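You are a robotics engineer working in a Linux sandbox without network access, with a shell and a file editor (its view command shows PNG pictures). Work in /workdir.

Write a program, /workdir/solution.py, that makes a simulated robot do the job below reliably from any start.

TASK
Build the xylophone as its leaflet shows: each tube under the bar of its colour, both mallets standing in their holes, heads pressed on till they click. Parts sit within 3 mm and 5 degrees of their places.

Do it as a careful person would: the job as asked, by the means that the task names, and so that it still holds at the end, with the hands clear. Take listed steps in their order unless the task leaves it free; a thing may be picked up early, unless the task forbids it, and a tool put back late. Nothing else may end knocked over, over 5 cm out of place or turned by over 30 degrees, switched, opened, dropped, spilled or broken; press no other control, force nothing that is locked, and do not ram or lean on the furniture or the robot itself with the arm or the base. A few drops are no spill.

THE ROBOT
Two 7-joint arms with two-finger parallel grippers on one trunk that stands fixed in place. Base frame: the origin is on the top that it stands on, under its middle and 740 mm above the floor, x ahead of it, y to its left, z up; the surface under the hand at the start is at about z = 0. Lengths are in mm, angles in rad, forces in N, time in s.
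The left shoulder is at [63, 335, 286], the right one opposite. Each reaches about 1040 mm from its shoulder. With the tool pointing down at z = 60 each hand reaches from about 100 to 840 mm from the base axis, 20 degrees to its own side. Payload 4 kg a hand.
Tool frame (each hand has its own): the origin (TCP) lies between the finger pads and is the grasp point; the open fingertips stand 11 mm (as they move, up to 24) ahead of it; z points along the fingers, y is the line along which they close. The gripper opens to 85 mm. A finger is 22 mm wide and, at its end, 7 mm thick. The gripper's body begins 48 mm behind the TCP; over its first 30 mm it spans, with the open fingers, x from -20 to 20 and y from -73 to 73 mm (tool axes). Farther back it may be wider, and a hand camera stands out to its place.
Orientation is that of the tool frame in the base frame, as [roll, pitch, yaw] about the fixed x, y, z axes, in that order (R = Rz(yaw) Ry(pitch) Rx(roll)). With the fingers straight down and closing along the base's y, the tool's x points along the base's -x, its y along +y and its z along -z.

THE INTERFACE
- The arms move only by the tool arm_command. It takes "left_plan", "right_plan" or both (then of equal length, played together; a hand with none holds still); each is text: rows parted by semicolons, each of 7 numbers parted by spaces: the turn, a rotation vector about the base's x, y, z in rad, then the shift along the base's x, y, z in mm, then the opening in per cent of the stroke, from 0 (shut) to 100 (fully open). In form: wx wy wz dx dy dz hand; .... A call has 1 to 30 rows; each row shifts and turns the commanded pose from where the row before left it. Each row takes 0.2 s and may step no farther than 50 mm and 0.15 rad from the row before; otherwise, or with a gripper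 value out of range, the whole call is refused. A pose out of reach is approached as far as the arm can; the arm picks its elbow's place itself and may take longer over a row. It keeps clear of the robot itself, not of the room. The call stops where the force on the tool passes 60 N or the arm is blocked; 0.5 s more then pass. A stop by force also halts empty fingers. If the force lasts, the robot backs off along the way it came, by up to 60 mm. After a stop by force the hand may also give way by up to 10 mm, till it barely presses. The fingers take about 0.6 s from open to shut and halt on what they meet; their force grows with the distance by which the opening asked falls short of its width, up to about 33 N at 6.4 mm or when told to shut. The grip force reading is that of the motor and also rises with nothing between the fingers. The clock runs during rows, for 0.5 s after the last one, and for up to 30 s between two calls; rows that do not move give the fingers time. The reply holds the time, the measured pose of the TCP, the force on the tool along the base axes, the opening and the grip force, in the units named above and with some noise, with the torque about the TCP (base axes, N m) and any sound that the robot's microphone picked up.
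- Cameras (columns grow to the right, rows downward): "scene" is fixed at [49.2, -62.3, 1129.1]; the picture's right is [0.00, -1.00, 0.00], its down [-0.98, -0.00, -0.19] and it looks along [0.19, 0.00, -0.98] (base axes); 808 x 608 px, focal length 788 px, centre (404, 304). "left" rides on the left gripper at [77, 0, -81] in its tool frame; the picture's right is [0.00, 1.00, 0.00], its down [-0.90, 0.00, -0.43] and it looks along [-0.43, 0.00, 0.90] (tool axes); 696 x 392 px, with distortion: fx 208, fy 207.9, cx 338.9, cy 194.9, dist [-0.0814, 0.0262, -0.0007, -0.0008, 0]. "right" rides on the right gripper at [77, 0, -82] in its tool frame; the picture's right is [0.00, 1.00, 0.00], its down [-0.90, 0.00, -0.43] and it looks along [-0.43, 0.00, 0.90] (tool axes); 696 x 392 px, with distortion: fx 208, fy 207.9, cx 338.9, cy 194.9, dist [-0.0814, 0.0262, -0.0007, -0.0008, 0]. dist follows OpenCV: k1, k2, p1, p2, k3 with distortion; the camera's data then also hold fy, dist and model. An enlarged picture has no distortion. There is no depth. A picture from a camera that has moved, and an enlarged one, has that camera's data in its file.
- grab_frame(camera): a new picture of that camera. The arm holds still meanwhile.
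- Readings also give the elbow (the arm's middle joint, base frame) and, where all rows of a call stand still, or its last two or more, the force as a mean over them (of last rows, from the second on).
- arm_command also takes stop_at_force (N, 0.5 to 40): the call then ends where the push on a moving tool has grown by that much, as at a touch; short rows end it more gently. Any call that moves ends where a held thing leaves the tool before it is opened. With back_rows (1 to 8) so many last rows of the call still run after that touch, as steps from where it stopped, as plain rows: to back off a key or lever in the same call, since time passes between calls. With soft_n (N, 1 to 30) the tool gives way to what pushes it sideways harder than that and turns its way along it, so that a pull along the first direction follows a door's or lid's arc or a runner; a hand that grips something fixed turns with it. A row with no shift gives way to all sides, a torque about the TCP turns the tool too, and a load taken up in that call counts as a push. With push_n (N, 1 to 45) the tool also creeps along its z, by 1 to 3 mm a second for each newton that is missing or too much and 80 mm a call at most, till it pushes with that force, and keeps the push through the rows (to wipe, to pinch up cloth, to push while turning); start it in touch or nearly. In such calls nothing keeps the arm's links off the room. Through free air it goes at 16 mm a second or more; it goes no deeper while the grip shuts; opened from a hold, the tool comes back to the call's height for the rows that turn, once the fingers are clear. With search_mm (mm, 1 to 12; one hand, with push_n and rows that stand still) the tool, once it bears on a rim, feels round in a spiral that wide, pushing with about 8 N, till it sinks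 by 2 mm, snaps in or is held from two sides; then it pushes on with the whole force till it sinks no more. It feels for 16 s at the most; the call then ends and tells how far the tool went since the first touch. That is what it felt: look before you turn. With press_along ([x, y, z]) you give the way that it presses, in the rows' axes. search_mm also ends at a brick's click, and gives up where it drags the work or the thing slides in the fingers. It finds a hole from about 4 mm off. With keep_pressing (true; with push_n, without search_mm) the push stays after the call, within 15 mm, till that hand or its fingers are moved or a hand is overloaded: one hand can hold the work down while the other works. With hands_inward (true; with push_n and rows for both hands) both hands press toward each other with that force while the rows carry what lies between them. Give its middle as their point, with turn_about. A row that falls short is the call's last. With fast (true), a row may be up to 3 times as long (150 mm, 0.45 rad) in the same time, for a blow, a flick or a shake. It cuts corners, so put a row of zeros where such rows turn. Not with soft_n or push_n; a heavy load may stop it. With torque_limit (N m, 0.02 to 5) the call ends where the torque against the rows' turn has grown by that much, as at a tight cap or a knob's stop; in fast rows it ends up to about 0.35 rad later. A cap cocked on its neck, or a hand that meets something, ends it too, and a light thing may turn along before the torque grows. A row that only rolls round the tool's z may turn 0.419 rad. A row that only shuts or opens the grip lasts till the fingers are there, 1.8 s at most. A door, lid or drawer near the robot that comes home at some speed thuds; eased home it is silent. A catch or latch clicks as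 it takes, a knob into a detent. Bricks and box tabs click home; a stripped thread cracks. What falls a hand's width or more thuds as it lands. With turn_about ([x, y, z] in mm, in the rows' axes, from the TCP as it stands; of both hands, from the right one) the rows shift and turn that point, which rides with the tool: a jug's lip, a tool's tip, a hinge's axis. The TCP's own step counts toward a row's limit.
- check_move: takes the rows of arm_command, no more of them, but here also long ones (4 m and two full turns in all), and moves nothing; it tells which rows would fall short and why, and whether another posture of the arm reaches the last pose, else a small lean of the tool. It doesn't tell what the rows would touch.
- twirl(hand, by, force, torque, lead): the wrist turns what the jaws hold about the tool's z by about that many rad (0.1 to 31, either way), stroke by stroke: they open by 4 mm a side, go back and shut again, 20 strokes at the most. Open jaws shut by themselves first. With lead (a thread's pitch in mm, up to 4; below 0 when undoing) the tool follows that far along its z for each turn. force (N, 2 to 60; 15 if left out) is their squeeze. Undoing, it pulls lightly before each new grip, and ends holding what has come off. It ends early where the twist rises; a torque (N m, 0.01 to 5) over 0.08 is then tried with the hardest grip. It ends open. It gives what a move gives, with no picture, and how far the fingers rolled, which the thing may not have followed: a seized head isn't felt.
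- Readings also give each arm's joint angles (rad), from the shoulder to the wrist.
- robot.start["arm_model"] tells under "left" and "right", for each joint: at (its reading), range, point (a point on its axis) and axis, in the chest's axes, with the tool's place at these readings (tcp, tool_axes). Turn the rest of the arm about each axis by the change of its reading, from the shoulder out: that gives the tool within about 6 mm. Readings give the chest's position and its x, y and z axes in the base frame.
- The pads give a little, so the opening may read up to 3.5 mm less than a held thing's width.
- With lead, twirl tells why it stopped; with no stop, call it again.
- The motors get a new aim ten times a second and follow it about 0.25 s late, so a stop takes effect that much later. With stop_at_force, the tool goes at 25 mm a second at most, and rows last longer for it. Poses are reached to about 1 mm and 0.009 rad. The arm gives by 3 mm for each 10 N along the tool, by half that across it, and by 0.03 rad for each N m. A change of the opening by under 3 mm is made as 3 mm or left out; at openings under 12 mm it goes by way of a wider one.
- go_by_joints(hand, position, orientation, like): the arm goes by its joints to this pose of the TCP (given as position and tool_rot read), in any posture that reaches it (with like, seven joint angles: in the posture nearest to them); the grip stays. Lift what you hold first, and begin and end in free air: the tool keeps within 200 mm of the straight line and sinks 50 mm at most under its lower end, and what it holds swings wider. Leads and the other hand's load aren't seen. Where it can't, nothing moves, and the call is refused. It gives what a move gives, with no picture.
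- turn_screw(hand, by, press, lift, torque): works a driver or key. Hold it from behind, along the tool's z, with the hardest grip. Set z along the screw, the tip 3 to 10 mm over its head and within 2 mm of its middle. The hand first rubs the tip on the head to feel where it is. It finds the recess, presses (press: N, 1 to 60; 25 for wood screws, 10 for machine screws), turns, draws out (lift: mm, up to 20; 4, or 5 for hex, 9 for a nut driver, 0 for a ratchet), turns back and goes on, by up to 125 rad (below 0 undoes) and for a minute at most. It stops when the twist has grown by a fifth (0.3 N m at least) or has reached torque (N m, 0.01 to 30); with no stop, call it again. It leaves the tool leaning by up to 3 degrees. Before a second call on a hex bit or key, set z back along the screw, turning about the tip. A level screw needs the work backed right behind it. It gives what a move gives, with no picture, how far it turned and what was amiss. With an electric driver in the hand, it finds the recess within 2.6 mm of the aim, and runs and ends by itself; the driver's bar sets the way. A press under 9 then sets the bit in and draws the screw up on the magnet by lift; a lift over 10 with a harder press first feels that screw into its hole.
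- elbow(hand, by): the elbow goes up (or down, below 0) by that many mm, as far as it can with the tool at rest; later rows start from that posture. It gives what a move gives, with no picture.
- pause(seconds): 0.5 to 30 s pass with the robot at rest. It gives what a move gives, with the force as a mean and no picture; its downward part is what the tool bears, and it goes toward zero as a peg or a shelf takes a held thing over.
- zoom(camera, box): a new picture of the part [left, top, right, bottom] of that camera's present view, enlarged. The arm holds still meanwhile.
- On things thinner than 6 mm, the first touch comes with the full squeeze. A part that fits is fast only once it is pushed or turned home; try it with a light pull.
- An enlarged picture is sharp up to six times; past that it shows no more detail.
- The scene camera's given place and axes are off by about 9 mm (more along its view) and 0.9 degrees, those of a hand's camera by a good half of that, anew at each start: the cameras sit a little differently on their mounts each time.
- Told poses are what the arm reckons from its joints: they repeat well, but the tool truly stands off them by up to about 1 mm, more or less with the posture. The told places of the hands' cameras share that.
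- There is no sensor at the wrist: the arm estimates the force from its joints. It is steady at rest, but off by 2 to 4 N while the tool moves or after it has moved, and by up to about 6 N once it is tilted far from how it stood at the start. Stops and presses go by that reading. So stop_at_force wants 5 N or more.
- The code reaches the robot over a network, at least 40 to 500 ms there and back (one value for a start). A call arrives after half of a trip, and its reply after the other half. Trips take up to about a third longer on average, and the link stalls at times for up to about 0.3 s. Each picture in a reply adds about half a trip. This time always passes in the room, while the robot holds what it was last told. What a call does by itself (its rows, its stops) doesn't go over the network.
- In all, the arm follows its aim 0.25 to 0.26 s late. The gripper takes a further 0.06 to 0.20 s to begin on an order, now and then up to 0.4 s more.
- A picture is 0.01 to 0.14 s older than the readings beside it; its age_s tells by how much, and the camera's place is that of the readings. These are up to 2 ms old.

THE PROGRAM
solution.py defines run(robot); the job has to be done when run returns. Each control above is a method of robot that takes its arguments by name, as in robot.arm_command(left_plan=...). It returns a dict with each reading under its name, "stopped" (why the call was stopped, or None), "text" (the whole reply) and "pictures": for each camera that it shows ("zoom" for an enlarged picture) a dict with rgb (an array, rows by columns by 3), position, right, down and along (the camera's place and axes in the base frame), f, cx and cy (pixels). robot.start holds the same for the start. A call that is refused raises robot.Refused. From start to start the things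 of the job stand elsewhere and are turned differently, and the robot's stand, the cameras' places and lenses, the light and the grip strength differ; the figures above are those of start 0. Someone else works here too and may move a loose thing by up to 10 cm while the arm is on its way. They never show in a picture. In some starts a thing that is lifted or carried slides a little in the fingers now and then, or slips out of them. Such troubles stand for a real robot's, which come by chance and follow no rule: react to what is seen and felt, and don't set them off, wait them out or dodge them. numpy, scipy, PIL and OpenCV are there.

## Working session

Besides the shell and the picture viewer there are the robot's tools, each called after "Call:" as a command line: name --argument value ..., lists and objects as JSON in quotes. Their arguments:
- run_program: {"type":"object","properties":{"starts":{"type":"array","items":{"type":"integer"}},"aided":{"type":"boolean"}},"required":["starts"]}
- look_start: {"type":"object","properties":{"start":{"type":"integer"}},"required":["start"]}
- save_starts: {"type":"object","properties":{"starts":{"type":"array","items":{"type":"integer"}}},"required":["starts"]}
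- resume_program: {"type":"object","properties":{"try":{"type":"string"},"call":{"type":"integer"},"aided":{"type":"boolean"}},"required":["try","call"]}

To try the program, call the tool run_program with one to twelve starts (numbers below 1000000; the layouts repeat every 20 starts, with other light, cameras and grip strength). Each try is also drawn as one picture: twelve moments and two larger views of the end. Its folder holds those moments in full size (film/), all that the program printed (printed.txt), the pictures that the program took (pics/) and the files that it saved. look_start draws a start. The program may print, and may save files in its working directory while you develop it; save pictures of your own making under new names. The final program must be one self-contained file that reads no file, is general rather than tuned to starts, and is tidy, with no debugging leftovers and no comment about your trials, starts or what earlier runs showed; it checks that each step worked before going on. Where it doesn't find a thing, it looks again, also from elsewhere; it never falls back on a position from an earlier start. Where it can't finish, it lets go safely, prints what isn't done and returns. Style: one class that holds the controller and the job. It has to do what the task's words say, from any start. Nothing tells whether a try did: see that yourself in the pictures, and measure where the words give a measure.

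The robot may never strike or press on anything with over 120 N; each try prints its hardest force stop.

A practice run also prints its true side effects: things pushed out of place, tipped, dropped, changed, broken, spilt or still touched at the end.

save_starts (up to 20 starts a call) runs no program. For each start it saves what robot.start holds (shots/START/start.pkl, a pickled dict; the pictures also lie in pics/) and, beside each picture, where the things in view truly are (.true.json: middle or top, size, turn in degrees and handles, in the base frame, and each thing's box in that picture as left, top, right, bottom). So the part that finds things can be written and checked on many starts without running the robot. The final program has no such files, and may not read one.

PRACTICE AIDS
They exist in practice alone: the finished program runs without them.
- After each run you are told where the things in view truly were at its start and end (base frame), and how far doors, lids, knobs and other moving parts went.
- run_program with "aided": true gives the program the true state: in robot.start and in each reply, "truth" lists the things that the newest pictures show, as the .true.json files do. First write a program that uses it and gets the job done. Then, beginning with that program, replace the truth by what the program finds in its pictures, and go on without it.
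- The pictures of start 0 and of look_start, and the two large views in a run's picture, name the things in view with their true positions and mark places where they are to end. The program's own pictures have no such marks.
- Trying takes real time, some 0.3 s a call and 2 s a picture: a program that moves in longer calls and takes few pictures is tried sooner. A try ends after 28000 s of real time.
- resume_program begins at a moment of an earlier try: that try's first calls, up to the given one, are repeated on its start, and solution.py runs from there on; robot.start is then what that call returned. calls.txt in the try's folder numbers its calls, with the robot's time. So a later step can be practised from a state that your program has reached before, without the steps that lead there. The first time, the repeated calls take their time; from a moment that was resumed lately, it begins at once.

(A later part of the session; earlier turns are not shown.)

```bash
cd /workdir; cat src/a_geometry.py src/b_models.py
```

```text
"""Builds the xylophone of the leaflet: tubes, bars, mallet sticks, mallet heads.

Every thing is a model of convex solids and flat circles. The same models serve to find
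the things in the hand cameras' pictures, to measure a part between the fingers, and to
draw the height map on which grips and ways are checked. Lengths are in mm, angles in
rad, and a pose is a 4 x 4 matrix.
"""
from functools import lru_cache
from itertools import chain, product
from types import SimpleNamespace as Record

import cv2
import numpy as np
from scipy.linalg import block_diag
from scipy.ndimage import map_coordinates, maximum_filter1d, uniform_filter
from scipy.optimize import least_squares
from scipy.spatial import ConvexHull
from scipy.spatial.transform import Rotation

DEG = np.pi / 180
UP = np.array([0.0, 0.0, 1.0])
HANDS = ("left", "right")


# ---------------------------------------------------------------- geometry

def pose(position=(0, 0, 0), turn=(0, 0, 0)):
    result = np.eye(4)
    result[:3, :3] = cv2.Rodrigues(np.array(turn, float))[0]
    result[:3, 3] = position
    return result


def pose_from_axes(position, x, y, z):
    result = pose(position)
    result[:3, :3] = Rotation.from_matrix(np.column_stack([x, y, z])).as_matrix()
    return result


def inverse(frame):
    return np.linalg.inv(frame)


def apply(frame, points):
    return np.asarray(points, float) @ frame[:3, :3].T + frame[:3, 3]


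def raised(frame, height):
    return pose(height * UP) @ frame


def difference(start, end):
    """The turn and the shift, in base axes, that lead from one pose to another."""
    turn = Rotation.from_matrix(end[:3, :3] @ start[:3, :3].T).as_rotvec()
    return np.r_[turn, end[:3, 3] - start[:3, 3]]


def alike(first, second, shift, turn=0.3):
    step = difference(first, second)
    return np.linalg.norm(step[:3]) < turn and np.linalg.norm(step[3:]) < shift


def nudged(frame, step, pivot=None):
    """The pose turned about a pivot (by default its origin) and shifted, in base axes."""
    pivot = frame[:3, 3] if pivot is None else pivot
    return pose(pivot + step[3:], step[:3]) @ pose(-pivot) @ frame


def unit(vector):
    return vector / np.linalg.norm(vector, axis=-1, keepdims=True)


def downward(position, yaw, pitch=0.0):
    """A tool pose with the fingers down and the camera on the side given by yaw."""
    return pose(position, yaw * UP) @ pose(turn=(np.pi, 0, 0)) @ pose(turn=(0, pitch, 0))


def circle(radius, centre=(0, 0, 0), count=48):
    angles = np.linspace(0, 2 * np.pi, count, endpoint=False)
    return radius * np.column_stack([np.cos(angles), np.sin(angles), 0 * angles]) + centre


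def lathe(*profile, count=48):
    return np.vstack([circle(radius, (0, 0, z), count) for radius, z in profile])


def block(xs, ys, zs):
    return np.array(list(product(xs, ys, zs)), float)


def prism(xs, corners):
    return np.array([(x, y, z) for x in xs for y, z in corners], float)


def skin(solids, spacing):
    """Points spread over the surface of convex solids."""
    points = []
    for solid in solids:
        for a, b, c in solid[ConvexHull(solid).simplices]:
            count = int(np.linalg.norm([a - b, b - c, c - a], axis=1).max() / spacing) + 1
            i, j = np.triu_indices(count + 1)
            points.append(a + np.outer(i, b - a) / count + np.outer(j - i, c - a) / count)
    points = np.vstack(points)
    corners = np.vstack(solids)
    kept = np.unique(np.round(points / (0.6 * spacing)), axis=0, return_index=True)[1]
    return np.vstack([points[kept], corners])


# ---------------------------------------------------------------- the hand and the arm

STROKE = 85.0
PAD_HALF_WIDTH = 11.0


def finger_tip(gap):
    """How far the fingertips stand ahead of the TCP at an opening."""
    return np.sqrt(57.5 ** 2 - (gap / 2 - 5.5) ** 2) - 33.0


@lru_cache(maxsize=None)
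def finger_solids(gap):
    y, tip = gap / 2, finger_tip(gap)
    knuckle = -88 + 0.3 * (STROKE - gap)
    side = [
        block((-11, 11), (y, y + 7.5), (tip - 38, tip)),
        prism((-9, 9), [(y + 5, tip - 5), (y + 12.5, tip - 6), (y + 32, tip - 47),
                        (y + 2, tip - 47)]),
        prism((-15, 15), [(y + 21, tip - 45), (y + 33, tip - 48), (69, knuckle),
                          (64, knuckle - 8), (30, -88)]),
        prism((-20, 20), [(y + 1, tip - 38), (y + 14, tip - 40), (20, -80), (6, -78)]),
    ]
    return side + [solid * (1, -1, 1) for solid in side]


HAND_BODY = [
    prism((-20, 20), [(-22, -47), (22, -47), (43, -78), (-43, -78), (38, -95), (-38, -95)]),
    lathe((30, -84), (40, -96), (42, -240), (56, -265), (56, -360), count=12),
    block((-59, -30), (-19, 19), (-118, -75)),
    prism((-17, 17), [(60, -87), (84, -75), (101, -106), (77, -119), (35, -126), (35, -112)]
          )[:, [1, 0, 2]],
    block((25, 73), (-47, 47), (-168, -134)),
]
BODY_POINTS = skin(HAND_BODY, 9)


@lru_cache(maxsize=None)
def finger_points(gap):
    return skin(finger_solids(gap), 5)


def hand_points(gap):
    return np.vstack([finger_points(gap), BODY_POINTS])


def read_arm(start, hand):
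    """The arm's joints in the base frame, from the model that the robot gives."""
    model = start["arm_model"][hand]
    chest = pose_from_axes(start["chest position"], *start["chest axes"])
    return Record(at=np.array(model["at"]), range=np.array(model["range"]),
                  points=apply(chest, model["point"]),
                  axes=unit(np.array(model["axis"]) @ chest[:3, :3].T),
                  tool=chest @ pose_from_axes(model["tcp"], *model["tool_axes"]))


def forward(arm, angles):
    """The tool's pose, and each joint's point and axis, at these joint angles."""
    link, points, axes = np.eye(4), [], []
    for point, axis, angle in zip(arm.points, arm.axes, angles - arm.at):
        points.append(apply(link, point))
        axes.append(link[:3, :3] @ axis)
        joint = pose(point, angle * axis)
        joint[:3, 3] -= joint[:3, :3] @ point
        link = link @ joint
    return link @ arm.tool, np.array(points), np.array(axes)


def posture(arm, target):
    """Joint angles that reach a pose with the elbow up and clear of the other arm, or None."""
    wrist = apply(target, (0, 0, -310)) - arm.points[1]
    from_other = apply(target, [(0, 0, -310), (0, 0, -150)])[:, :2] - arm.points[1, :2] * (1, -1)
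    if not 265 < np.linalg.norm(wrist) < 722 or np.linalg.norm(from_other, axis=1).min() < 215:
        return None
    heading = np.arctan2(wrist[1], wrist[0]) * arm.axes[0, 2]
    free = [0, 1, 3, 4, 5, 6]
    for swivel in (0, 0.5, -0.5, 1, -1):
        angles = np.array([heading + swivel, 0.4, swivel, 1.6, 0, 1.1, 0])
        for _ in range(25):
            tool, points, axes = forward(arm, angles)
            error = difference(tool, target) / (1, 1, 1, 300, 300, 300)
            if np.abs(error).max() < 2e-3:
                break
            slopes = np.hstack([axes, np.cross(axes, tool[:3, 3] - points) / 300])[free]
            step = np.linalg.solve(slopes @ slopes.T + 2e-3 * np.eye(6), slopes @ error)
            angles[free] += step * min(1, 0.8 / np.abs(step).max())
        else:
            continue
        if np.cos(angles[4]) < -0.5:
            angles[4:] = angles[4] + np.pi, -angles[5], angles[6] + np.pi
        angles = (angles + np.pi) % (2 * np.pi) - np.pi
        spare = np.minimum(angles - arm.range[:, 0], arm.range[:, 1] - angles)
        if (spare > (0.2, 0.1, 0.1, 0.04, 0.2, 0.06, 0.15)).all() and points[3, 2] > 340:
            return angles
    return None




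# ---------------------------------------------------------------- the things

NOTES = ("red", "orange", "yellow", "green", "blue")
TUBE_HEIGHTS = (75, 66, 58, 48, 42)
BAR_LENGTHS = (190, 179, 168, 157, 146)
RING_PLACES = (105, 63, 21, -21, -63)
MALLET_HOLES = ((32, -115), (-32, -115))
PIN_SHARE = 0.276
PLATE_TOP, RAIL_TOP, PIN_TOP = 76.0, 94.0, 113.0
COLLAR, BAR_THICKNESS, HEAD_HEIGHT = 12.0, 12.0, 23.0
STICK_LENGTH, HANDLE_LENGTH = 170.0, 70.0
HOLE_DEPTH, SOCKET_DEPTH = 45.0, 13.5


def solid(points, colour=None):
    return Record(points=points, colour=colour)


def mark(points, colour=None, outside=False):
    """A level outline, anticlockwise from above, and the colour that it bounds."""
    return Record(points=points, colour=colour, outside=outside)


def tube_model(colour, height):
    neck = height - COLLAR
    return Record(
        kind="tube", colour=colour, height=height, width=30.0,
        feet=[(0, 0, 0)], entry=4.0, drops=(0, 4, 9, 15),
        solids=[solid(lathe((13.9, neck), (14.7, neck + 1), (14.7, height - 1), (13.9, height))),
                solid(lathe((10.8, 0), (12.3, 2), (12.3, neck)))],
        marks=[mark(circle(10.9, (0, 0, height)), "dark")])


def bar_model(colour, length):
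    top = BAR_THICKNESS
    holes = [(side * PIN_SHARE * length, 0, top) for side in (-1, 1)]
    return Record(
        kind="bar", colour=colour, length=length, width=28.0,
        feet=holes, entry=2.2, drops=(0, 3, 6),
        solids=[solid(block((-length / 2, length / 2), (-14, 14), (0, top)), "rosewood")],
        marks=[mark(circle(8, (0, 0, top)), colour)] + [mark(circle(2.8, hole)) for hole in holes])


def stick_model():
    end = STICK_LENGTH
    return Record(
        kind="stick", colour="black", length=end, width=7.0,
        feet=[(0, 0, 0)], entry=4.0, drops=(0, 8),
        solids=[solid(lathe((4, 0), (5.35, 2), (5.35, HANDLE_LENGTH)), "black"),
                solid(lathe((3.25, HANDLE_LENGTH), (3.25, end - 2), (2.3, end)))],
        marks=[])


def head_model():
    top = HEAD_HEIGHT
    return Record(
        kind="head", colour="white", height=top, width=25.0,
        feet=[(0, 0, 0)], entry=3.0, drops=(0,),
        solids=[solid(lathe((11, 0), (12.5, 2), (12.5, top - 3), (10, top)))],
        marks=[mark(circle(11.8, (0, 0, top - 1)), "white")])


def frame_model():
    solids = [solid(block((-65, 65), (-135, 135), (0, PLATE_TOP)), "beech")]
    marks = [mark(circle(6.25, (x, y, PLATE_TOP)), "dark") for x, y in MALLET_HOLES]
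    for colour, y in zip(NOTES, RING_PLACES):
        marks += [mark(circle(19, (0, y, PLATE_TOP)), colour),
                  mark(circle(14.66, (0, y, PLATE_TOP)), colour, outside=True)]
    for side in (-1, 1):
        pins = np.array([(side * PIN_SHARE * length, y, 0)
                         for length, y in zip(BAR_LENGTHS, RING_PLACES)])
        along = unit(pins[0] - pins[-1])
        across = 5.5 * np.cross(along, UP)
        first, last = pins[0] + 20 * along, pins[-1] - 20 * along
        strip = np.array([first + across, first - across, last - across, last + across])
        marks.append(mark(strip + RAIL_TOP * UP, "black"))
        solids.append(solid(np.vstack([strip + PLATE_TOP * UP, strip + RAIL_TOP * UP])))
        solids += [solid(lathe((2.5, RAIL_TOP), (2.5, PIN_TOP), count=8) + pin) for pin in pins]
    return Record(kind="frame", solids=solids, marks=marks)


def rest_model():
    beams = [solid(block((x - 5, x + 5), (-42, 42), (0, 21))) for x in (-52, 52)]
    return Record(kind="rest", solids=[solid(block((-60, 60), (-42, 42), (0, 5)))] + beams)


def leaflet_model():
    """The leaning sheet, with its origin in the middle of its foot."""
    sheet = np.array([(x, y, z) for x, z in ((0, 2), (193, 265)) for y in (-210, 210)], float)
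    return Record(kind="leaflet", solids=[solid(sheet, "white")], marks=[])


FRAME, REST, LEAFLET = frame_model(), rest_model(), leaflet_model()
LEAFLET_STEPS = [block((x, 200), (-210, 210), (0, 1.37 * (x + 8))) for x in range(0, 193, 8)]


def kit():
    """The parts in the leaflet's order, each with its seat and how deep it goes in there."""
    def part(name, model, seat, depth, base=None):
        return Record(name=name, model=model, seat=pose(seat), depth=depth, base=base, pose=None,
                      last_seen=None, seated=False, failures=[], setbacks=0)

    tubes = [part(f"{colour} tube", tube_model(colour, height), (0, y, PLATE_TOP + COLLAR - height), height - COLLAR)
             for colour, height, y in zip(NOTES, TUBE_HEIGHTS, RING_PLACES)]
    bars = [part(f"{colour} bar", bar_model(colour, length), (0, y, RAIL_TOP), PIN_TOP - RAIL_TOP)
            for colour, length, y in zip(NOTES, BAR_LENGTHS, RING_PLACES)]
    stick, head = stick_model(), head_model()
    sticks = [part(f"{order} stick", stick, (x, y, PLATE_TOP - HOLE_DEPTH), HOLE_DEPTH)
              for order, (x, y) in zip(("first", "second"), MALLET_HOLES)]
    heads = [part(base.name.replace("stick", "head"), head,
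                  apply(base.seat, (0, 0, STICK_LENGTH - SOCKET_DEPTH)), SOCKET_DEPTH, base)
             for base in sticks]
    return tubes[::-1], bars[::-1], sticks, heads


def frame_under(bars):
    """The frame as it looks with these bars on it: their dots show instead of the rings."""
    dots = [mark(apply(bar.seat, bar.model.marks[0].points), bar.model.colour) for bar in bars]
    rest = [part for part in FRAME.marks if all(part.colour != dot.colour for dot in dots)]
    return Record(kind="frame", solids=FRAME.solids, marks=dots + rest)


def placed_solids(model, placed):
    return [apply(placed, part.points) for part in model.solids]


def middle_of(model, placed):
    """The middle of a part's first solid."""
    return apply(placed, model.solids[0].points.mean(axis=0))
```

```bash
cd /workdir; cat src/c_vision.py
```

```text
# ---------------------------------------------------------------- pictures

TABLE_TINT = (0.13, 0.25)

# Each colour is a region in r = log(R/G), y = log(G/B) and the log of the relative
# brightness v; its terms are all positive inside the region.
COLOUR_RULES = {
    "red": lambda r, y, v: (r - 0.45, 0.1 + 0.35 * r - y, y + 0.2),
    "orange": lambda r, y, v: (r - 0.42, r - 0.22 - 0.4 * y, y - 0.1 - 0.35 * r),
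    "yellow": lambda r, y, v: (y - 0.35 - r, r + 0.1, y - 0.52),
    "green": lambda r, y, v: (-0.1 - r, y),
    "blue": lambda r, y, v: (0.1 - r, -0.22 - y),
    "rosewood": lambda r, y, v: (r - y + 0.02, r - 0.06, y + 0.25, (0.1 - v) / 3),
    "beech": lambda r, y, v: (r - 0.23, y - 0.6 * r, 0.35 + r - y),
    "black": lambda r, y, v: (0.14 - r + 0.3 * np.maximum(-v - 0.8, 0), r + 0.3,
                              0.16 - y + 0.3 * np.maximum(-v - 0.8, 0), y + 0.35, (-0.3 - v) / 3),
    "white": lambda r, y, v: (0.2 - 0.5 * r - y, 0.16 - r, r + 0.15, y + 0.2, (v + 0.8) / 3),
}


def tints(image):
    logs = np.log(cv2.GaussianBlur(image, (0, 0), 1.0) + 6)
    return logs[..., 0] - logs[..., 1], logs[..., 1] - logs[..., 2], logs.mean(axis=2)


def colour_cast(views):
    """How far a camera shifts the tints, judged by the commonest one: the table's."""
    samples = np.hstack([np.reshape(tints(view.image[::4, ::4])[:2], (2, -1)) for view in views]).T
    mode = np.median(samples, axis=0)
    for radius in (0.15, 0.1, 0.06, 0.06):
        mode = np.median(samples[np.linalg.norm(samples - mode, axis=1) < radius], axis=0)
    return mode - TABLE_TINT


def make_view(picture, lens, gap):
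    """A picture with its camera's corrected pose and a mask of what the fingers leave free."""
    told = pose_from_axes(picture["position"], picture["right"], picture["down"], picture["along"])
    view = Record(image=cv2.GaussianBlur(picture["rgb"].astype(np.float32), (0, 0), 0.7),
                  told=told, camera=told @ lens.correction, tool=told @ inverse(lens.mount),
                  focal=picture["f"], middle=np.array([picture["cx"], picture["cy"]]) - 0.5,
                  lens=lens, likeness={})
    view.free = np.zeros(view.image.shape[:2], np.float32)
    view.free[3:-3, 3:-3] = 1
    return masked(view, [apply(view.tool, points) for points in finger_solids(round(gap)) + HAND_BODY[:1]])


def masked(view, solids):
    """The view without what these solids hide."""
    free = view.free.copy()
    for points in solids:
        hull = cv2.convexHull(project(view, points).astype(np.int32))
        cv2.fillConvexPoly(free, hull, 0)
        cv2.polylines(free, [hull], True, 0, int(view.focal / 40))
    return Record(**{**vars(view), "free": free})


def project(view, points):
    seen = (points - view.camera[:3, 3]) @ view.camera[:3, :3]
    return view.focal * seen[..., :2] / np.maximum(seen[..., 2:], 5) + view.middle


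def on_level(view, pixels, height):
    """Where the rays through these pixels meet a level plane."""
    rays = np.insert((pixels - view.middle) / view.focal, 2, 1, axis=-1) @ view.camera[:3, :3].T
    eye = view.camera[:3, 3]
    return eye + rays * (height - eye[2]) / np.minimum(rays[..., 2:], -0.05)


def sample(image, pixels):
    if not pixels.size:
        return np.zeros(pixels.shape[:-1] + image.shape[2:])
    grid = np.atleast_3d(pixels.T).T.astype(np.float32) if pixels.ndim == 2 else pixels
    values = cv2.remap(image, grid.astype(np.float32), None, cv2.INTER_LINEAR)
    return values.reshape(pixels.shape[:-1] + image.shape[2:])


def likeness(view, colour):
    """For each pixel, from 0 to 1, how well it has a colour."""
    if colour not in view.likeness:
        r, y, v = tints(view.image)
        v = v - np.percentile(v[::4, ::4], 65)
        if colour == "dark":
            values = -v / 1.4
        else:
            terms = COLOUR_RULES[colour](r - view.lens.cast[0], y - view.lens.cast[1], v)
            values = 0.5 + 0.5 * np.tanh(np.min(terms, axis=0) / 0.07)
        view.likeness[colour] = values.astype(np.float32)
    return view.likeness[colour]


def facing(view, placed, flat):
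    """Whether a mark is turned far enough toward the camera to show its colour."""
    return unit(view.camera[:3, 3] - apply(placed, flat.points.mean(axis=0))) @ placed[:3, 2] > 0.25


def contour(view, model, placed, heights=None):
    """Points on the model's edges that a view should show, with outward normals in pixels."""
    drawn = [part for part in model.solids if model.kind != "frame" or part.colour]
    shapes = [project(view, apply(placed, part.points)).astype(np.float32) for part in drawn]
    orders = [cv2.convexHull(shape, returnPoints=False).ravel() for shape in shapes]
    loops = [(part.points[order], part.colour, 1, part) for part, order in zip(drawn, orders)]
    for part in model.marks:
        if facing(view, placed, part):
            loops.append((part.points, part.colour, 1 if part.outside else -1, None))
    found = []
    for loop, (corners, colour, sense, owner) in enumerate(loops):
        corners = np.vstack([corners, corners[:1]])
        steps = np.diff(project(view, apply(placed, corners)), axis=0)
        run = np.r_[0, np.cumsum(np.linalg.norm(steps, axis=1) + 1e-6)]
        count = int(np.clip(run[-1] / 6, 12, 160))
        at = np.interp((np.arange(count) + 0.5) * run[-1] / count, run, np.arange(len(run)))
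        edge = at.astype(int)
        points = corners[edge] + (at - edge)[:, None] * (corners[edge + 1] - corners[edge])
        pixels = project(view, apply(placed, points))
        kept = np.ones(count, bool)
        for part, shape, order in zip(drawn, shapes, orders):
            if owner is not None and part is not owner:
                kept &= ~within(shape[order], pixels)
        normals = sense * unit(steps[edge][:, ::-1] * (1, -1) + 1e-9)
        weights = np.full(count, (0.5 if not colour else 1 if owner else 1.5) / np.sqrt(count))
        columns = points, pixels, normals, np.full(count, colour or ""), weights, np.full(count, loop)
        found.append([column[kept] for column in columns])
    points, pixels, normals, colours, weights, loops = map(np.concatenate, zip(*found))
    shown = sample(view.free, pixels) > 0.99
    if heights is not None:
        shown &= in_sight(heights, apply(placed, points), view.camera[:3, 3])
    return Record(points=points[shown], pixels=pixels[shown], normals=normals[shown],
                  colours=colours[shown], weights=weights[shown], loops=loops[shown],
                  share=weights[shown].sum() / (weights.sum() + 1e-9))


def within(polygon, pixels):
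    sides = np.roll(polygon, -1, axis=0) - polygon
    offsets = pixels[:, None] - polygon
    left = sides[:, 0] * offsets[..., 1] - sides[:, 1] * offsets[..., 0]
    return (left > -1.5 * np.linalg.norm(sides, axis=1)).all(axis=1)


def across(edges, offsets):
    return edges.pixels[:, None] + edges.normals[:, None] * np.asarray(offsets)[:, None]


def colour_profiles(view, edges, offsets):
    """For each edge point, the likeness of its own colour along its normal."""
    lines = across(edges, offsets)
    profiles = np.zeros(lines.shape[:2])
    for colour in set(edges.colours) - {""}:
        own = edges.colours == colour
        profiles[own] = sample(likeness(view, colour), lines[own])
    return profiles


def find_edges(view, edges, reach, by_colour=False, by_contrast=True):
    """For each edge point, the offset in pixels of the picture's edge, and its strength."""
    offsets = np.linspace(-reach, reach, 2 * int(max(reach / 1.2, 6)) + 1)
    inner, outer = (sample(view.image, across(edges, offsets + side)) for side in (-1, 1))
    steps = np.linalg.norm(inner - outer, axis=2) / (np.linalg.norm(inner + outer, axis=2) + 150)
    steps *= 33 * by_contrast
    if by_colour:
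        inner, outer = (colour_profiles(view, edges, offsets + side) for side in (-2, 2))
        steps = np.where(edges.colours[:, None] == "", steps, 2 * (inner - outer))
    steps *= sample(view.free, across(edges, offsets))
    best = np.argmax(steps * np.exp(-0.5 * (offsets / reach) ** 2), axis=1).clip(1, len(offsets) - 2)
    before, peak, after = (steps[np.arange(len(best)), best + k] for k in (-1, 0, 1))
    bend = np.minimum(before - 2 * peak + after, -1e-6)
    gaps = offsets[best] + np.clip(0.5 * (before - after) / bend, -1, 1) * (offsets[1] - offsets[0])
    return gaps, np.clip(peak - 0.25, 0, 1) * (np.abs(gaps) < 0.95 * reach)


def fit(views, model, guess, spread, reach, heights=None, axes=None):
    """The pose at which a model's edges lie on those of the pictures.

    The guess may be off by `spread`: three turns and three shifts in the frame `axes`.
    Edges are sought up to `reach` mm from it, first by colour and at last by contrast.
    """
    axes = pose(guess[:3, 3]) if axes is None else axes
    spread, state = np.asarray(spread, float), np.zeros(6)
    rest = inverse(axes) @ guess
    scales = [view.focal / np.linalg.norm(guess[:3, 3] - view.camera[:3, 3]) for view in views]
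    stages = [reach, reach, reach / 2, reach / 4, 0, 0]
    for stage in stages:
        placed = axes @ pose(state[3:], state[:3]) @ rest
        slopes, swells, gaps, weights = [], [], [], []
        for view, scale in zip(views, scales):
            edges = contour(view, model, placed, heights)
            if len(edges.points) < 8:
                continue
            width = max(stage * scale, 4) if stage else max(0.8 * scale, 3)
            gap, strength = find_edges(view, edges, width, by_colour=stage > 0, by_contrast=stage < 3)
            moved = [project(view, apply(axes @ pose(s[3:], s[:3]) @ rest, edges.points))
                     for s in state + 1e-4 * np.eye(6)]
            slopes.append(((moved - edges.pixels) * edges.normals).sum(axis=2).T / 1e-4 / width)
            swells.append((edges.loops[:, None] == np.unique(edges.loops)) * (0.5 + 0.15 * scale) / width)
            gaps.append(gap / width)
            weights.append(strength)
        if not gaps:
            break
        slopes = np.hstack([np.vstack(slopes) * spread, block_diag(*swells)])
        gaps, weights, step = np.hstack(gaps), np.hstack(weights), np.zeros(slopes.shape[1])
        pull = np.r_[state / spread, step[6:]]
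        for tolerance in (1, 0.5, 0.3, 0.2):
            trust = 3 * weights / (1 + ((gaps - slopes @ step) / tolerance) ** 2)
            step = np.linalg.solve((slopes.T * trust) @ slopes + np.eye(len(step)),
                                   (slopes.T * trust) @ gaps - pull)
        state = state + step[:6] * spread
    return axes @ pose(state[3:], state[:3]) @ rest


def agreement(view, model, placed, heights=None):
    """How well a picture bears out a pose (0 to 1), and what share of the edges it can show."""
    edges = contour(view, model, placed, heights)
    if len(edges.points) < 12:
        return 0.0, 0.0
    depth = max(2.5, 1.2 * view.focal / np.linalg.norm(placed[:3, 3] - view.camera[:3, 3]))
    inside, outside = colour_profiles(view, edges, (-depth, depth)).T
    gap, strength = find_edges(view, edges, depth + 1)
    sharp = strength * (np.abs(gap) < 0.7 * depth)
    step = np.clip((inside - outside) / 0.45, -1, 1)
    support = np.where(edges.colours == "", sharp, 0.6 * step + 0.4 * sharp * (step > -0.2))
    return float(np.average(support, weights=edges.weights)), edges.share
```

```bash
cd /workdir; cat src/d_map.py src/d_search.py
```

```text
# ---------------------------------------------------------------- the height map

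MAP_CORNER = np.array([-350.0, -1200.0])
MAP_SHAPE = (2200, 1400)


def height_map(solids, margin=0):
    """The height of the highest solid over each square millimetre, widened by a margin."""
    heights = np.zeros(MAP_SHAPE, np.float32)
    for points in sorted(solids, key=lambda points: points[:, 2].max()):
        hull = cv2.convexHull(np.round(points[:, :2] - MAP_CORNER).astype(np.int32))
        top = float(points[:, 2].max())
        cv2.fillConvexPoly(heights, hull, top)
        if margin:
            cv2.polylines(heights, [hull], True, top, 2 * margin)
    return heights


def height_under(heights, points):
    cells = np.round(points[..., :2] - MAP_CORNER).astype(int)
    return heights[cells[..., 1].clip(0, MAP_SHAPE[0] - 1), cells[..., 0].clip(0, MAP_SHAPE[1] - 1)]


def headroom(heights, points):
    return float((points[:, 2] - height_under(heights, points)).min())


def in_sight(heights, points, eye):
    rays = points[:, None] + unit(eye - points)[:, None] * np.geomspace(4, 220, 64)[:, None]
    return (rays[..., 2] > height_under(heights, rays) - 1).all(axis=1)


# ---------------------------------------------------------------- finding things

LEVEL = (1e-4, 1e-4, 0.3, 25, 25, 0.2)
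CELL = 5.0


def blobs(view, colour, area, height):
    """The middles, on a level plane, of the patches of a colour whose area is in a range."""
    middles = []
    for threshold in (0.4, 0.85):
        mask = ((likeness(view, colour) > threshold) & (view.free > 0)).astype(np.uint8)
        _, _, sizes, pixels = cv2.connectedComponentsWithStats(mask)
        for size, pixel in zip(sizes[1:, cv2.CC_STAT_AREA], pixels[1:]):
            middle = on_level(view, pixel, height)
            depth = (middle - view.camera[:3, 3]) @ view.camera[:3, 2]
            if (area[0] < size * (depth / view.focal) ** 2 < area[1]
                    and all(np.linalg.norm(middle - other) > 5 for other in middles)):
                middles.append(middle)
    return middles


def frame_guesses(view):
    """Frame poses at which two coloured patches are rings, or the dots of bars over them."""
    for height in (PLATE_TOP, RAIL_TOP + BAR_THICKNESS):
        patches = [(place, middle) for colour, place in zip(NOTES, RING_PLACES)
                   for middle in blobs(view, colour, (70, 1100), height)]
        for (first, start), (second, end) in product(patches, patches):
            if first > second + 50 and abs(np.linalg.norm(start - end) / (first - second) - 1) < 0.08:
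                along = unit(start - end)
                yield pose_from_axes((start - first * along) * (1, 1, 0), np.cross(along, UP), along, UP)


def resting(model):
    """How a part is laid out: the pose that has a patch of it over the origin, and that patch."""
    def way(point, height, turn, colour, area, spread=LEVEL):
        return Record(pose=pose(height * UP, turn) @ pose(-np.array(point, float)), height=height,
                      colour=colour, area=area, spread=spread)

    if model.kind == "bar":
        return way((0, 0, BAR_THICKNESS), BAR_THICKNESS, (0, 0, 0), model.colour, (60, 400))
    if model.kind == "stick":
        return way((0, 0, HANDLE_LENGTH / 2), 19, (0, 90 * DEG, 0), "black", (350, 1400))
    colour, least = ("dark", 80) if model.kind == "tube" else ("white", 200)
    return way((0, 0, model.height), model.height, (0, 0, 0), colour, (least, 900),
               (1e-4, 1e-4, 1e-4, 25, 25, 0.2))


def at_rest(model, placed):
    """Whether a part is as it was laid out, rather than as it may be after a fall."""
    usual = resting(model).pose
    slopes = np.arccos(np.clip([placed[2, 2], usual[2, 2]], -1, 1))
    heights = [middle_of(model, frame)[2] for frame in (placed, usual)]
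    return np.ptp(slopes) < 0.05 and np.ptp(heights) < 3.5


def core(piece):
    """Points well inside a solid or a mark."""
    middle = piece.points.mean(axis=0)
    points = piece.points[::1 + len(piece.points) // 24]
    return np.vstack([middle + share * (points - middle) for share in (0.3, 0.55, 0.8)])


def fill(view, colour, points, weights=1.0):
    """How little a picture lacks a colour at a set of points, or at each of several sets."""
    pixels = project(view, points)
    weights = weights * sample(view.free, pixels)
    lack = (1 - sample(likeness(view, colour), pixels)) * weights
    return 1 - lack.sum(axis=-1) / (weights.sum(axis=-1) + 0.1)


def cover(view, model, placed, heights=None):
    """How well a part's main solid and its coloured marks are filled with their colours."""
    shown = [flat for flat in model.marks if flat.colour == model.colour and facing(view, placed, flat)]
    fills = []
    for piece in [model.solids[0], *shown]:
        points = apply(placed, core(piece))
        weights = 1.0 if heights is None else in_sight(heights, points, view.camera[:3, 3])
        fills.append(fill(view, piece.colour or model.colour, points, weights))
    return float(min(fills))


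def support(views, model, placed, heights):
    """How well pictures bear out a part's edges and colours, and what share of it they can show."""
    scores, shares = np.transpose([agreement(view, model, placed, heights) for view in views])
    covers = np.array([cover(view, model, placed, heights) for view in views])
    return np.average(scores * np.minimum(1, covers / 0.65), weights=shares + 1e-6), shares.max()


def sightings(view, model, heights):
    """The poses at which a picture may show a part at rest, each with its support."""
    way, found = resting(model), []
    for middle in blobs(view, way.colour, way.area, way.height):
        if not in_sight(heights, middle[None], view.camera[:3, 3])[0]:
            continue
        yaws = np.arange(0, 180, 7.5) * DEG if way.spread[2] > 0.01 else (0,)
        best = max((pose(middle * (1, 1, 0), yaw * UP) for yaw in yaws),
                   key=lambda option: cover(view, model, option @ way.pose))
        if cover(view, model, best @ way.pose) < 0.3:
            continue
        for turn in (0, np.pi) if model.kind == "stick" else (0,):
            placed = fit([view], model, best @ pose(turn=turn * UP) @ way.pose, way.spread, 10,
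                         heights, pose(middle))
            found.append((*support([view], model, placed, heights), placed))
    return found


def evidence(views, colours, points, known, heights):
    """How many pictures show a colour at each point that the known solids do not account for,
    less those that lack it there."""
    shown, votes = [], np.zeros(points.shape[:-1])
    for view in views:
        like = np.max([likeness(view, colour) for colour in colours], axis=0)
        worth = np.where(like > 0.4, masked(view, known).free, -1) * view.free
        shown.append(sample(worth, project(view, points)))
    some = np.max(shown, axis=0) > 0
    for view, worth in zip(views, shown):
        worth[some] *= in_sight(heights, points[some], view.camera[:3, 3])
        votes += worth
    return votes


def rods(votes, points, length):
    """Poses whose x axis, over a length, runs through the cells of a grid that have most votes."""
    cloud = points[votes > 1.5]
    if len(cloud) < 20:
        return []
    generator = np.random.default_rng(0)
    middles, others = cloud[generator.integers(len(cloud), size=(2, 40000))]
    spans = np.linalg.norm(others - middles, axis=1)
    near = (spans > 0.25 * length) & (spans < length)
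    axes = unit(others[near] - middles[near])
    middles = middles[near] + axes * generator.uniform(0, 0.6 * length, (len(axes), 1))
    line = middles[:, None] + axes[:, None] * np.linspace(-0.47, 0.47, 20)[:, None] * length
    cells = np.moveaxis(line - points[0, 0, 0], -1, 0) / CELL
    sums = map_coordinates(uniform_filter(votes, 3), cells, order=1, cval=-1).mean(axis=1)
    found = []
    while len(found) < 5 and sums.max(initial=0) > 0.3:
        best = np.argmax(sums)
        side = unit(np.cross(UP, axes[best]) + 1e-6)
        found.append(pose_from_axes(middles[best], axes[best], side, np.cross(axes[best], side)))
        sums[(np.linalg.norm(middles - middles[best], axis=1) < 15) & (np.abs(axes @ axes[best]) > 0.985)] = 0
    return found


def tumble_guesses(model, body, rod):
    """The poses to try for a part whose main body lies about a rod, or about its middle if it is short."""
    if model.kind == "bar":
        options = [rod @ pose(turn=(roll * DEG, 0, 0)) for roll in range(0, 360, 45)]
    elif model.kind == "stick":
        options = [rod @ pose(turn=(0, side * 90 * DEG, 0)) for side in (-1, 1)]
    else:
        ways = [(0, 0), (0, 180), *product(range(0, 360, 30), (90,))]
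        options = [pose(rod[:3, 3], yaw * DEG * UP) @ pose(turn=(0, slope * DEG, 0)) for yaw, slope in ways]
    return [option @ pose(-body.points.mean(axis=0)) for option in options]


def marking(views, model, placed):
    """How far the pictures speak for or against the mark that tells which way up a part is."""
    flat = Record(kind="mark", solids=[], marks=model.marks[:1])
    scores = [agreement(view, flat, placed) for view in views if flat.marks and facing(view, placed, flat.marks[0])]
    return max((score - 0.35 for score, share in scores if share > 0.5), default=0)


def tumbles(views, model, spot, known, heights):
    """The poses near a spot at which pictures from several sides may show a part that has fallen."""
    body = model.solids[0 if model.kind != "tube" else 1]
    colours = {model.colour, body.colour or model.colour}
    grid = np.mgrid[-220:220:CELL, -220:220:CELL, CELL / 2:170:CELL]
    points = np.moveaxis(grid, 0, -1) + spot * (1, 1, 0)
    votes = evidence(views, colours, points.reshape(-1, *points.shape[2:]), known, heights)
    votes = np.where(points[..., 0] > 0, votes.reshape(points.shape[:-1]), -1)
    shell = skin([piece.points for piece in model.solids], 6)
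    found = []
    for rod in rods(votes, points, np.ptp(body.points, axis=0).max()):
        for placed in tumble_guesses(model, body, rod):
            spread = (0.04, 0.15, 0.15, 12, 8, 8) if model.kind in ("bar", "stick") else (0.2, 0.2, 0.2, 8, 8, 8)
            for reach in (12, 5, 3):
                placed = fit(views, model, placed, spread, reach, heights, rod)
            score, share = support(views, model, placed, heights)
            fresh = evidence(views, colours, apply(placed, core(body))[None], known, heights).mean()
            afloat = abs(headroom(heights, apply(placed, shell)))
            if score > 0.4 and share > 0.4 and fresh > 0.3 and afloat < 25:
                found.append((score + 0.35 * marking(views, model, placed) - 0.015 * np.clip(afloat - 4, 0, 10),
                              placed))
    return found


def on_table(model, placed):
    """A measured pose, set on the table if it all but touches it."""
    lowest = np.vstack(placed_solids(model, placed))[:, 2].min()
    return raised(placed, -lowest) if lowest < 3 else placed
```

```bash
cd /workdir; cat src/e_paths.py; cat harness.py
```

```text
# ---------------------------------------------------------------- ways

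def tilt_and_spin(tool):
    """A tool pose's orientation as a spin about the vertical, followed by a tilt."""
    axis = np.cross(-UP, tool[:3, 2])
    tilt = axis / np.sinc(np.arccos(np.clip(-tool[2, 2], -1, 1)) / np.pi)
    upright = pose(turn=-tilt) @ tool
    return tilt, np.arctan2(upright[1, 0], upright[0, 0])


def sweep(shoulder, start, end, wrist_turn):
    """Poses from start to end that keep off the shoulder, the last joint turning as given."""
    wrists = [apply(tool, (0, 0, -150)) - shoulder for tool in (start, end)]
    (first_tilt, first_spin), (last_tilt, last_spin) = tilt_and_spin(start), tilt_and_spin(end)
    swing = np.linalg.norm([*(last_tilt - first_tilt), wrist_turn])
    count = int(min(max(np.linalg.norm(wrists[1] - wrists[0]) / 40, swing / 0.26), 24)) + 1
    line = np.linspace(*wrists, count + 1)
    radii = np.linalg.norm(line[:, :2], axis=1, keepdims=True)
    line[:, :2] *= np.maximum(1, min(radii[0], radii[-1], 320) / radii)
    headings = np.unwrap(np.arctan2(line[:, 1], line[:, 0]))
    twist = last_spin - first_spin - (headings[-1] - headings[0])
    twist -= 2 * np.pi * np.round((twist + wrist_turn) / (2 * np.pi))
    spins = first_spin + headings - headings[0] + np.linspace(0, twist, count + 1)
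    tilts = np.linspace(first_tilt, last_tilt, count + 1)
    return [pose(shoulder + wrist, tilt) @ downward((0, 0, 0), spin) @ pose((0, 0, 150))
            for wrist, tilt, spin in zip(line, tilts, spins)]


def plan_rows(poses, gap, stride=46.0, turn=0.14):
    """The rows of an arm plan that leads through these poses in steps no longer than given."""
    rows = []
    for start, end in zip(poses, poses[1:]):
        step = difference(start, end)
        count = int(max(np.linalg.norm(step[:3]) / turn, np.linalg.norm(step[3:]) / stride)) + 1
        numbers = np.r_[step / count, np.clip(100 * gap / STROKE, 0, 100)]
        rows += [" ".join(f"{number:.5f}" for number in numbers)] * count
    return rows


def zoom_box(lens, tool, points):
    """The box in a hand camera's picture that holds these points."""
    seen = apply(inverse(tool @ lens.mount @ lens.correction), points)
    slopes = seen[:, :2] / np.maximum(seen[:, 2:], 0.5 * np.linalg.norm(seen, axis=1)[:, None])
    squares = (slopes ** 2).sum(axis=1, keepdims=True)
    pixels = lens.middle + lens.focal * slopes * (1 + lens.bend[0] * squares
                                                  + lens.bend[1] * squares ** 2)
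    low, high = pixels.min(axis=0), pixels.max(axis=0)
    half = lens.size / 2 * np.clip(((high - low) / lens.size).max(), 0.18, 0.6)
    middle = np.clip((low + high) / 2, half + 2, lens.size - half - 2)
    return np.r_[middle - half, middle + half].astype(int).tolist()


def read_lens(picture, tool):
    camera = pose_from_axes(*(picture[key] for key in ("position", "right", "down", "along")))
    return Record(mount=inverse(tool) @ camera, correction=np.eye(4), cast=(0, 0), sure=False,
                  focal=picture["f"], middle=np.array([picture["cx"], picture["cy"]]),
                  bend=picture["dist"], size=np.array(picture["rgb"].shape[1::-1]))


def mount_correction(views, frames):
    """The camera's offset on its mount that makes one level frame of those seen in the views."""
    points = np.vstack([part.points[::6] for part in FRAME.marks])
    targets = [project(view, apply(frame, points)) for view, frame in zip(views, frames)]
    shown = [sample(view.free, pixels) > 0.5 for view, pixels in zip(views, targets)]

    def errors(state):
        world = apply(pose((*state[6:8], 0), state[8] * UP) @ levelled(frames[0]), points)
        gaps = []
        for view, target, kept in zip(views, targets, shown):
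            trial = Record(camera=view.told @ pose(state[3:6], state[:3]), focal=view.focal,
                           middle=view.middle)
            scale = np.linalg.norm(world.mean(axis=0) - view.told[:3, 3]) / view.focal
            gaps.append((project(trial, world) - target)[kept].ravel() * scale / np.sqrt(kept.sum()))
        return np.r_[np.concatenate(gaps), 10 * state[:3], 0.02 * state[3:6]]

    result = least_squares(errors, np.zeros(9), x_scale="jac")
    return pose(result.x[3:6], result.x[:3]), np.sqrt(2 * result.cost / len(views))


def levelled(frame):
    return pose(frame[:3, 3] * (1, 1, 0), np.arctan2(frame[1, 0], frame[0, 0]) * UP)


# ---------------------------------------------------------------- grips

MARGINS = (0, 2, 5, 9)  # room round other things, and what a grip costs that leaves less
CROWDING_COSTS = (np.inf, 7.0, 1.5, 0.5)


def grip_at(point, bite, pitch, width, cost):
    """A grip whose fingertips reach past a point of the part by the bite."""
    tool = downward(point, 0, pitch * DEG) @ pose((0, 0, bite - finger_tip(width)))
    return Record(pose=tool, width=width, cost=cost)


def bar_grips(model):
    """The ways to hold a bar, from each of its four long faces."""
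    end, found = model.length / 2 - 12, []
    for quarter, x, pitch in product(range(4), (0, 30, -30, 55, -55, end, -end),
                                     (0, -20, 20, -40, 40, -55, 55)):
        width, height = (model.width, BAR_THICKNESS)[::(-1) ** quarter]
        z = height / 2 - 9 + 6 * np.cos(pitch * DEG) + PAD_HALF_WIDTH * abs(np.sin(pitch * DEG))
        cost = abs(x) / 70 + (abs(pitch) + max(pitch, 0)) / 50 + 1.5 * (pitch > 20)
        grip = grip_at((x, 0, z), 6, pitch, width, cost)
        grip.pose = pose(BAR_THICKNESS / 2 * UP, (quarter * 90 * DEG, 0, 0)) @ grip.pose
        found.append(grip)
    return found


def grips(model):
    """The ways to hold a part, best first: the tool's pose in the part's frame, width and cost."""
    if model.kind == "bar":
        found = bar_grips(model)
    elif model.kind == "stick":
        found = [grip_at(z * UP, 5, pitch, model.width, abs(z - 105) / 30 + abs(pitch + 45) / 20)
                 for z in (105, 95, 115) for pitch in (-45, -55, -35, -65, -75, -90)]
        found.append(grip_at(90 * UP, 2.5, -90, model.width, 3))
    else:
        bite = 7.0 if model.kind == "tube" else 9.0
        found = [grip_at((model.height - 5) * UP, bite, pitch, model.width,
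                         abs(pitch) / 40 + max(pitch, 0) / 20)
                 for pitch in (0, -12, 12, -25, 25, -40, 40, -55)]
        found.append(grip_at((model.height - 8) * UP, 4, -55, model.width, 2))
    return sorted(found, key=lambda grip: grip.cost)


def tipped(model):
    """Poses from which a bar that is let go falls flat, dot up, and those in which it stays over."""
    end, side = model.length / 2, model.width / 2
    ways = [((-end, 0, 0), (0, -slope, 0)) for slope in (45, 55, 65)]
    ways += [((0, -side, 0), (45, 0, 0)), ((0, 0, 0), (90, 0, 0)), ((0, 0, 0), (180, 0, 0))]
    return [on_table(model, pose(edge, np.multiply(turn, DEG)) @ pose(np.negative(edge)))
            for edge, turn in ways]


def spins(model):
    """The turns about its own z axis that leave a part as it is."""
    return [pose(turn=angle * DEG * UP) for angle in range(0, 360, 180 if model.kind == "bar" else 15)]


def crowding(maps, tool, gaps):
    """What it costs to have the hand at a pose, by how near it comes to other things."""
    points = apply(tool, np.vstack([hand_points(round(gaps[0]))]
                                   + [finger_points(round(gap)) for gap in gaps[1:]]))
    points[:, 2] -= 0.06 * np.maximum(np.linalg.norm(points - tool[:3, 3], axis=1) - 35, 0)
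    for heights, cost in zip(maps, CROWDING_COSTS):
        if headroom(heights, points) < 0.8:
            return cost
    return 0.0


def strain(arm, tool):
    """What it costs an arm to have its tool at a pose, by its reach and the turn of its wrist."""
    x, y, z = apply(tool, (0, 0, -310)) - arm.points[1]
    twist = np.angle(np.exp(1j * (tilt_and_spin(tool)[1] - np.arctan2(y, x))))
    reach = np.linalg.norm((x, y, z))
    return 0.08 * twist ** 2 + (max(reach - 600, 360 - reach, 0) / 100) ** 2


def mistrust(part, tool):
    """What a tool pose costs for being like those with which the work on a part went wrong."""
    return 2.5 * sum(alike(tool, failure.tool, 25) for failure in part.failures)


def cheapest(arm, options, height):
    """Of the options for a tool pose, the cheapest that the arm reaches, also higher up."""
    costs = [option.cost + strain(arm, option.tool) for option in options]
    for index in np.argsort(costs)[:14]:
        tool = options[index].tool
        if np.isfinite(costs[index]) and all(
                posture(arm, raised(tool, lift)) is not None for lift in (0, height)):
            return Record(**{**vars(options[index]), "cost": costs[index]})
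    return None


def centred(model, grip):
    """A grip as it is once the closing pads have squared the part up between them."""
    part = inverse(grip)
    if model.kind == "bar":
        wrong = max(part[:3, 1], part[:3, 2], key=lambda side: abs(side[1]))
        right = np.array([0, np.sign(wrong[1]), 0])
    else:
        wrong, right = part[:3, 2], unit(part[:3, 2] * (1, 0, 1))
    axis = part[:3, 0 if model.kind == "bar" else 2]
    middle = middle_of(model, part)
    held = middle + axis * ((18 * UP - middle) @ axis)
    return inverse(nudged(part, np.r_[np.cross(wrong, right), 0, -held[1], 0], held))


# ======== development harness
import pickle as _pk, time as _time, traceback as _tb, functools as _ft
np.set_printoptions(precision=3,suppress=True,linewidth=200)
_LOG=open('log.txt','w'); _VIEWS=[]; _SNAPS=[]; _FITS=[]; _J=[None]; _depth=[0]
def _log(*a): print('%6.1f'%_J[0].state['clock'],' '*_depth[0],*a,file=_LOG,flush=True)
def _fmt(a):
    if isinstance(a,Record) and hasattr(a,'model'): return a.name
    if isinstance(a,Record) and hasattr(a,'image'): return 'view%d'%a.index
    if isinstance(a,Record): return '{'+' '.join('%s=%s'%(k,_fmt(v)) for k,v in vars(a).items() if k!='spin')+'}'
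    if isinstance(a,np.ndarray) and a.shape==(4,4):
        t,s=tilt_and_spin(a) if a[2,2]<-.05 else (a[:3,2],0); return '<%.1f %.1f %.1f|%d %d>'%(*a[:3,3],s/DEG,np.linalg.norm(t)/DEG)
    if isinstance(a,np.ndarray): return str(a) if a.size<10 else 'arr'
    if isinstance(a,(list,tuple)): return '['+','.join(map(_fmt,a[:14]))+']'
    if isinstance(a,float): return '%.2f'%a
    return str(a)
def _trace(name):
    f=getattr(XylophoneBuilder,name,None)
    if f is None: return
    def g(self,*a,**k):
        _log('>',name,*map(_fmt,a));_depth[0]+=1
        if name in('choose','insert','look_for','set_aside'): _SNAPS.append(_pk.dumps({k:v for k,v in vars(self).items() if k not in('robot','state')}|{'clock':self.state['clock'],'state':{k:v for k,v in self.state.items() if k not in('pictures','truth')},'arg':a}))
        try: r=f(self,*a,**k)
        except Exception as e: _log('!!',name,repr(e)[:200]);raise
        finally: _depth[0]-=1
        if r is not None: _log('<',name,_fmt(r))
        return r
    setattr(XylophoneBuilder,name,g)
for _n in 'take insert choose travel go_by_joints calibrate sits find_parts find_frame survey enter set_aside press look_for look_for_frame let_go plan find_fallen make_room plan_drag review stand_upright'.split(): _trace(_n)
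_make_view=make_view
def make_view(picture,lens,gap):
    v=_make_view(picture,lens,gap);v.index=len(_VIEWS)
    _VIEWS.append(dict(jpg=cv2.imencode('.jpg',picture['rgb'][...,::-1],[1,97])[1],pic={k:x for k,x in picture.items() if k!='rgb'},lens=lens,gap=gap,hand=_J[0].hand,clock=_J[0].state['clock']));return v
_fit=fit
def fit(views,model,guess,spread,reach,heights=None,axes=None):
    r=_fit(views,model,guess,spread,reach,heights,axes)
    who=_tb.extract_stack(limit=2)[0].name
    if who not in('sightings','tumbles','sight_frame','find_leaflet','<listcomp>') and views:
        v=views[-1];e=contour(v,model,r,heights);_FITS.append((v.index,who,model.kind,getattr(model,'colour',''),guess,r,e.pixels))
        p=middle_of(model,r) if model.kind!='frame' else r[:3,3];d=difference(guess,r)
        _log('fit',who,model.kind,'view%d'%v.index,'at',r[:3,3].round(1),'d',d[:3].round(3),d[3:].round(1),'agree %.2f %.2f'%agreement(v,model,r,heights))
    return r
_mc=mount_correction
def mount_correction(*a):
    r=_mc(*a);_log('mount',difference(np.eye(4),r[0]),r[1]);return r
_DROP=[False];_RNG=[None];_INJ={}
#INJECT
_carry=XylophoneBuilder.carry
def _carry2(self,part,goals,height):
    k=part.model.kind
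    if _INJ.get(k,(0,0))[0]>0 and part.setbacks==0 and _RNG[0].random()<_INJ[k][1]:
        _INJ[k]=(_INJ[k][0]-1,_INJ[k][1]);_DROP[0]=True
    if _INJ.get('frame',(0,0))[0]>0 and part.setbacks==0 and _RNG[0].random()<_INJ['frame'][1]:
        _INJ['frame']=(_INJ['frame'][0]-1,_INJ['frame'][1]);d=_RNG[0].uniform(-1,1,3)*(25,60,.15)
        self.shift_frame(nudged(self.frame,np.array([0,0,d[2],-abs(d[0]),d[1],0])));_log('INJECT frame',d)
        if len(goals)==1: goals=[self.seat(part)]
    return _carry(self,part,goals,height)
XylophoneBuilder.carry=_carry2
class _Robot:
    def __init__(s,r): s.r=r;s.start=r.start;s.Refused=r.Refused;s.n=0;s.truth={}
    def __getattr__(s,n):
        def call(**k):
            s.n+=1
            if n=='arm_command' and _DROP[0]:
                key=_J[0].hand+'_plan';rows=k[key].split('; ');_DROP[0]=False
                at=int(_RNG[0].integers(1,max(2,len(rows)-1)));rows=rows[:at+2]+['0 0 0 0 0 0 0']*5
                gap=(_J[0].held.part.model.width+8)/.85
                rows=[r if not at<=i<at+4 else r.rsplit(' ',1)[0]+' %.1f'%gap for i,r in enumerate(rows)][:30]
                k[key]='; '.join(rows);_log('INJECT drop',_J[0].held.part.name,'row',at)
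            r=getattr(s.r,n)(**k);h=_J[0].hand
            for t in r.get('truth') or []:
                if isinstance(t,dict) and 'centre' in t and True:
                    key=(t['name'],tuple(t['centre']),t.get('tilt'))
                    if key not in s.truth and s.n>30 and n=='zoom': _log('   TRUE',t['name'],t['centre'],t.get('yaw'),t.get('tilt'))
                    if n=='zoom': s.truth[key]=1
            if h+'_position' in r and n!='zoom':
                x=[l for l in r['text'].split('\n') if l and not l.startswith(('left','right','chest','clock'))]
                _log('#%d'%s.n,n[:3],h[0],len(k.get(h+'_plan','').split(';')),{a:b for a,b in k.items() if not a.endswith('plan') and n=='arm_command'} or '',r[h+'_position'],'F',r[h+'_wrist_force'],'gap',r[h+'_finger_gap'],'q',*['%.1f'%a for a in r[h+'_joint angles']],' | '.join(x).replace("the force on the tool changed by as much as was asked; the commanded pose now lies on the row's line, as far along as the tool got",'')[:300])
            if 'heard' in r.get('text','') and not s.truth.get('k'): s.truth['k']=1;_log('keys',{k:v for k,v in r.items() if not k.startswith(('left','right','truth','text','chest'))})
            if n=='check_move' and 'every row' not in r['text']: _log('check',r['text'][:400].replace('\n',' | '))
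            return r
        return call
def _judge(robot):
    T=robot.grab_frame(camera='scene').get('truth')
    if not T: return
    _pk.dump((robot.start.get('truth'),T),open('truth.pkl','wb'))
def run(robot):
    _RNG[0]=np.random.default_rng(int(robot.start['pictures']['scene']['rgb'].astype(int).sum()))
    t0=_time.time();j=XylophoneBuilder(_Robot(robot));_J[0]=j
    try: j.build()
    except Exception: _tb.print_exc(file=_LOG);print('CRASH',_tb.format_exc()[-300:])
    try: _judge(robot)
    except Exception: _tb.print_exc(file=_LOG)
    _log('end',_time.time()-t0,_time.process_time(),len(_VIEWS))
    _pk.dump((_VIEWS,_FITS),open('views.pkl','wb'));_pk.dump(_SNAPS,open('snaps.pkl','wb'))
```

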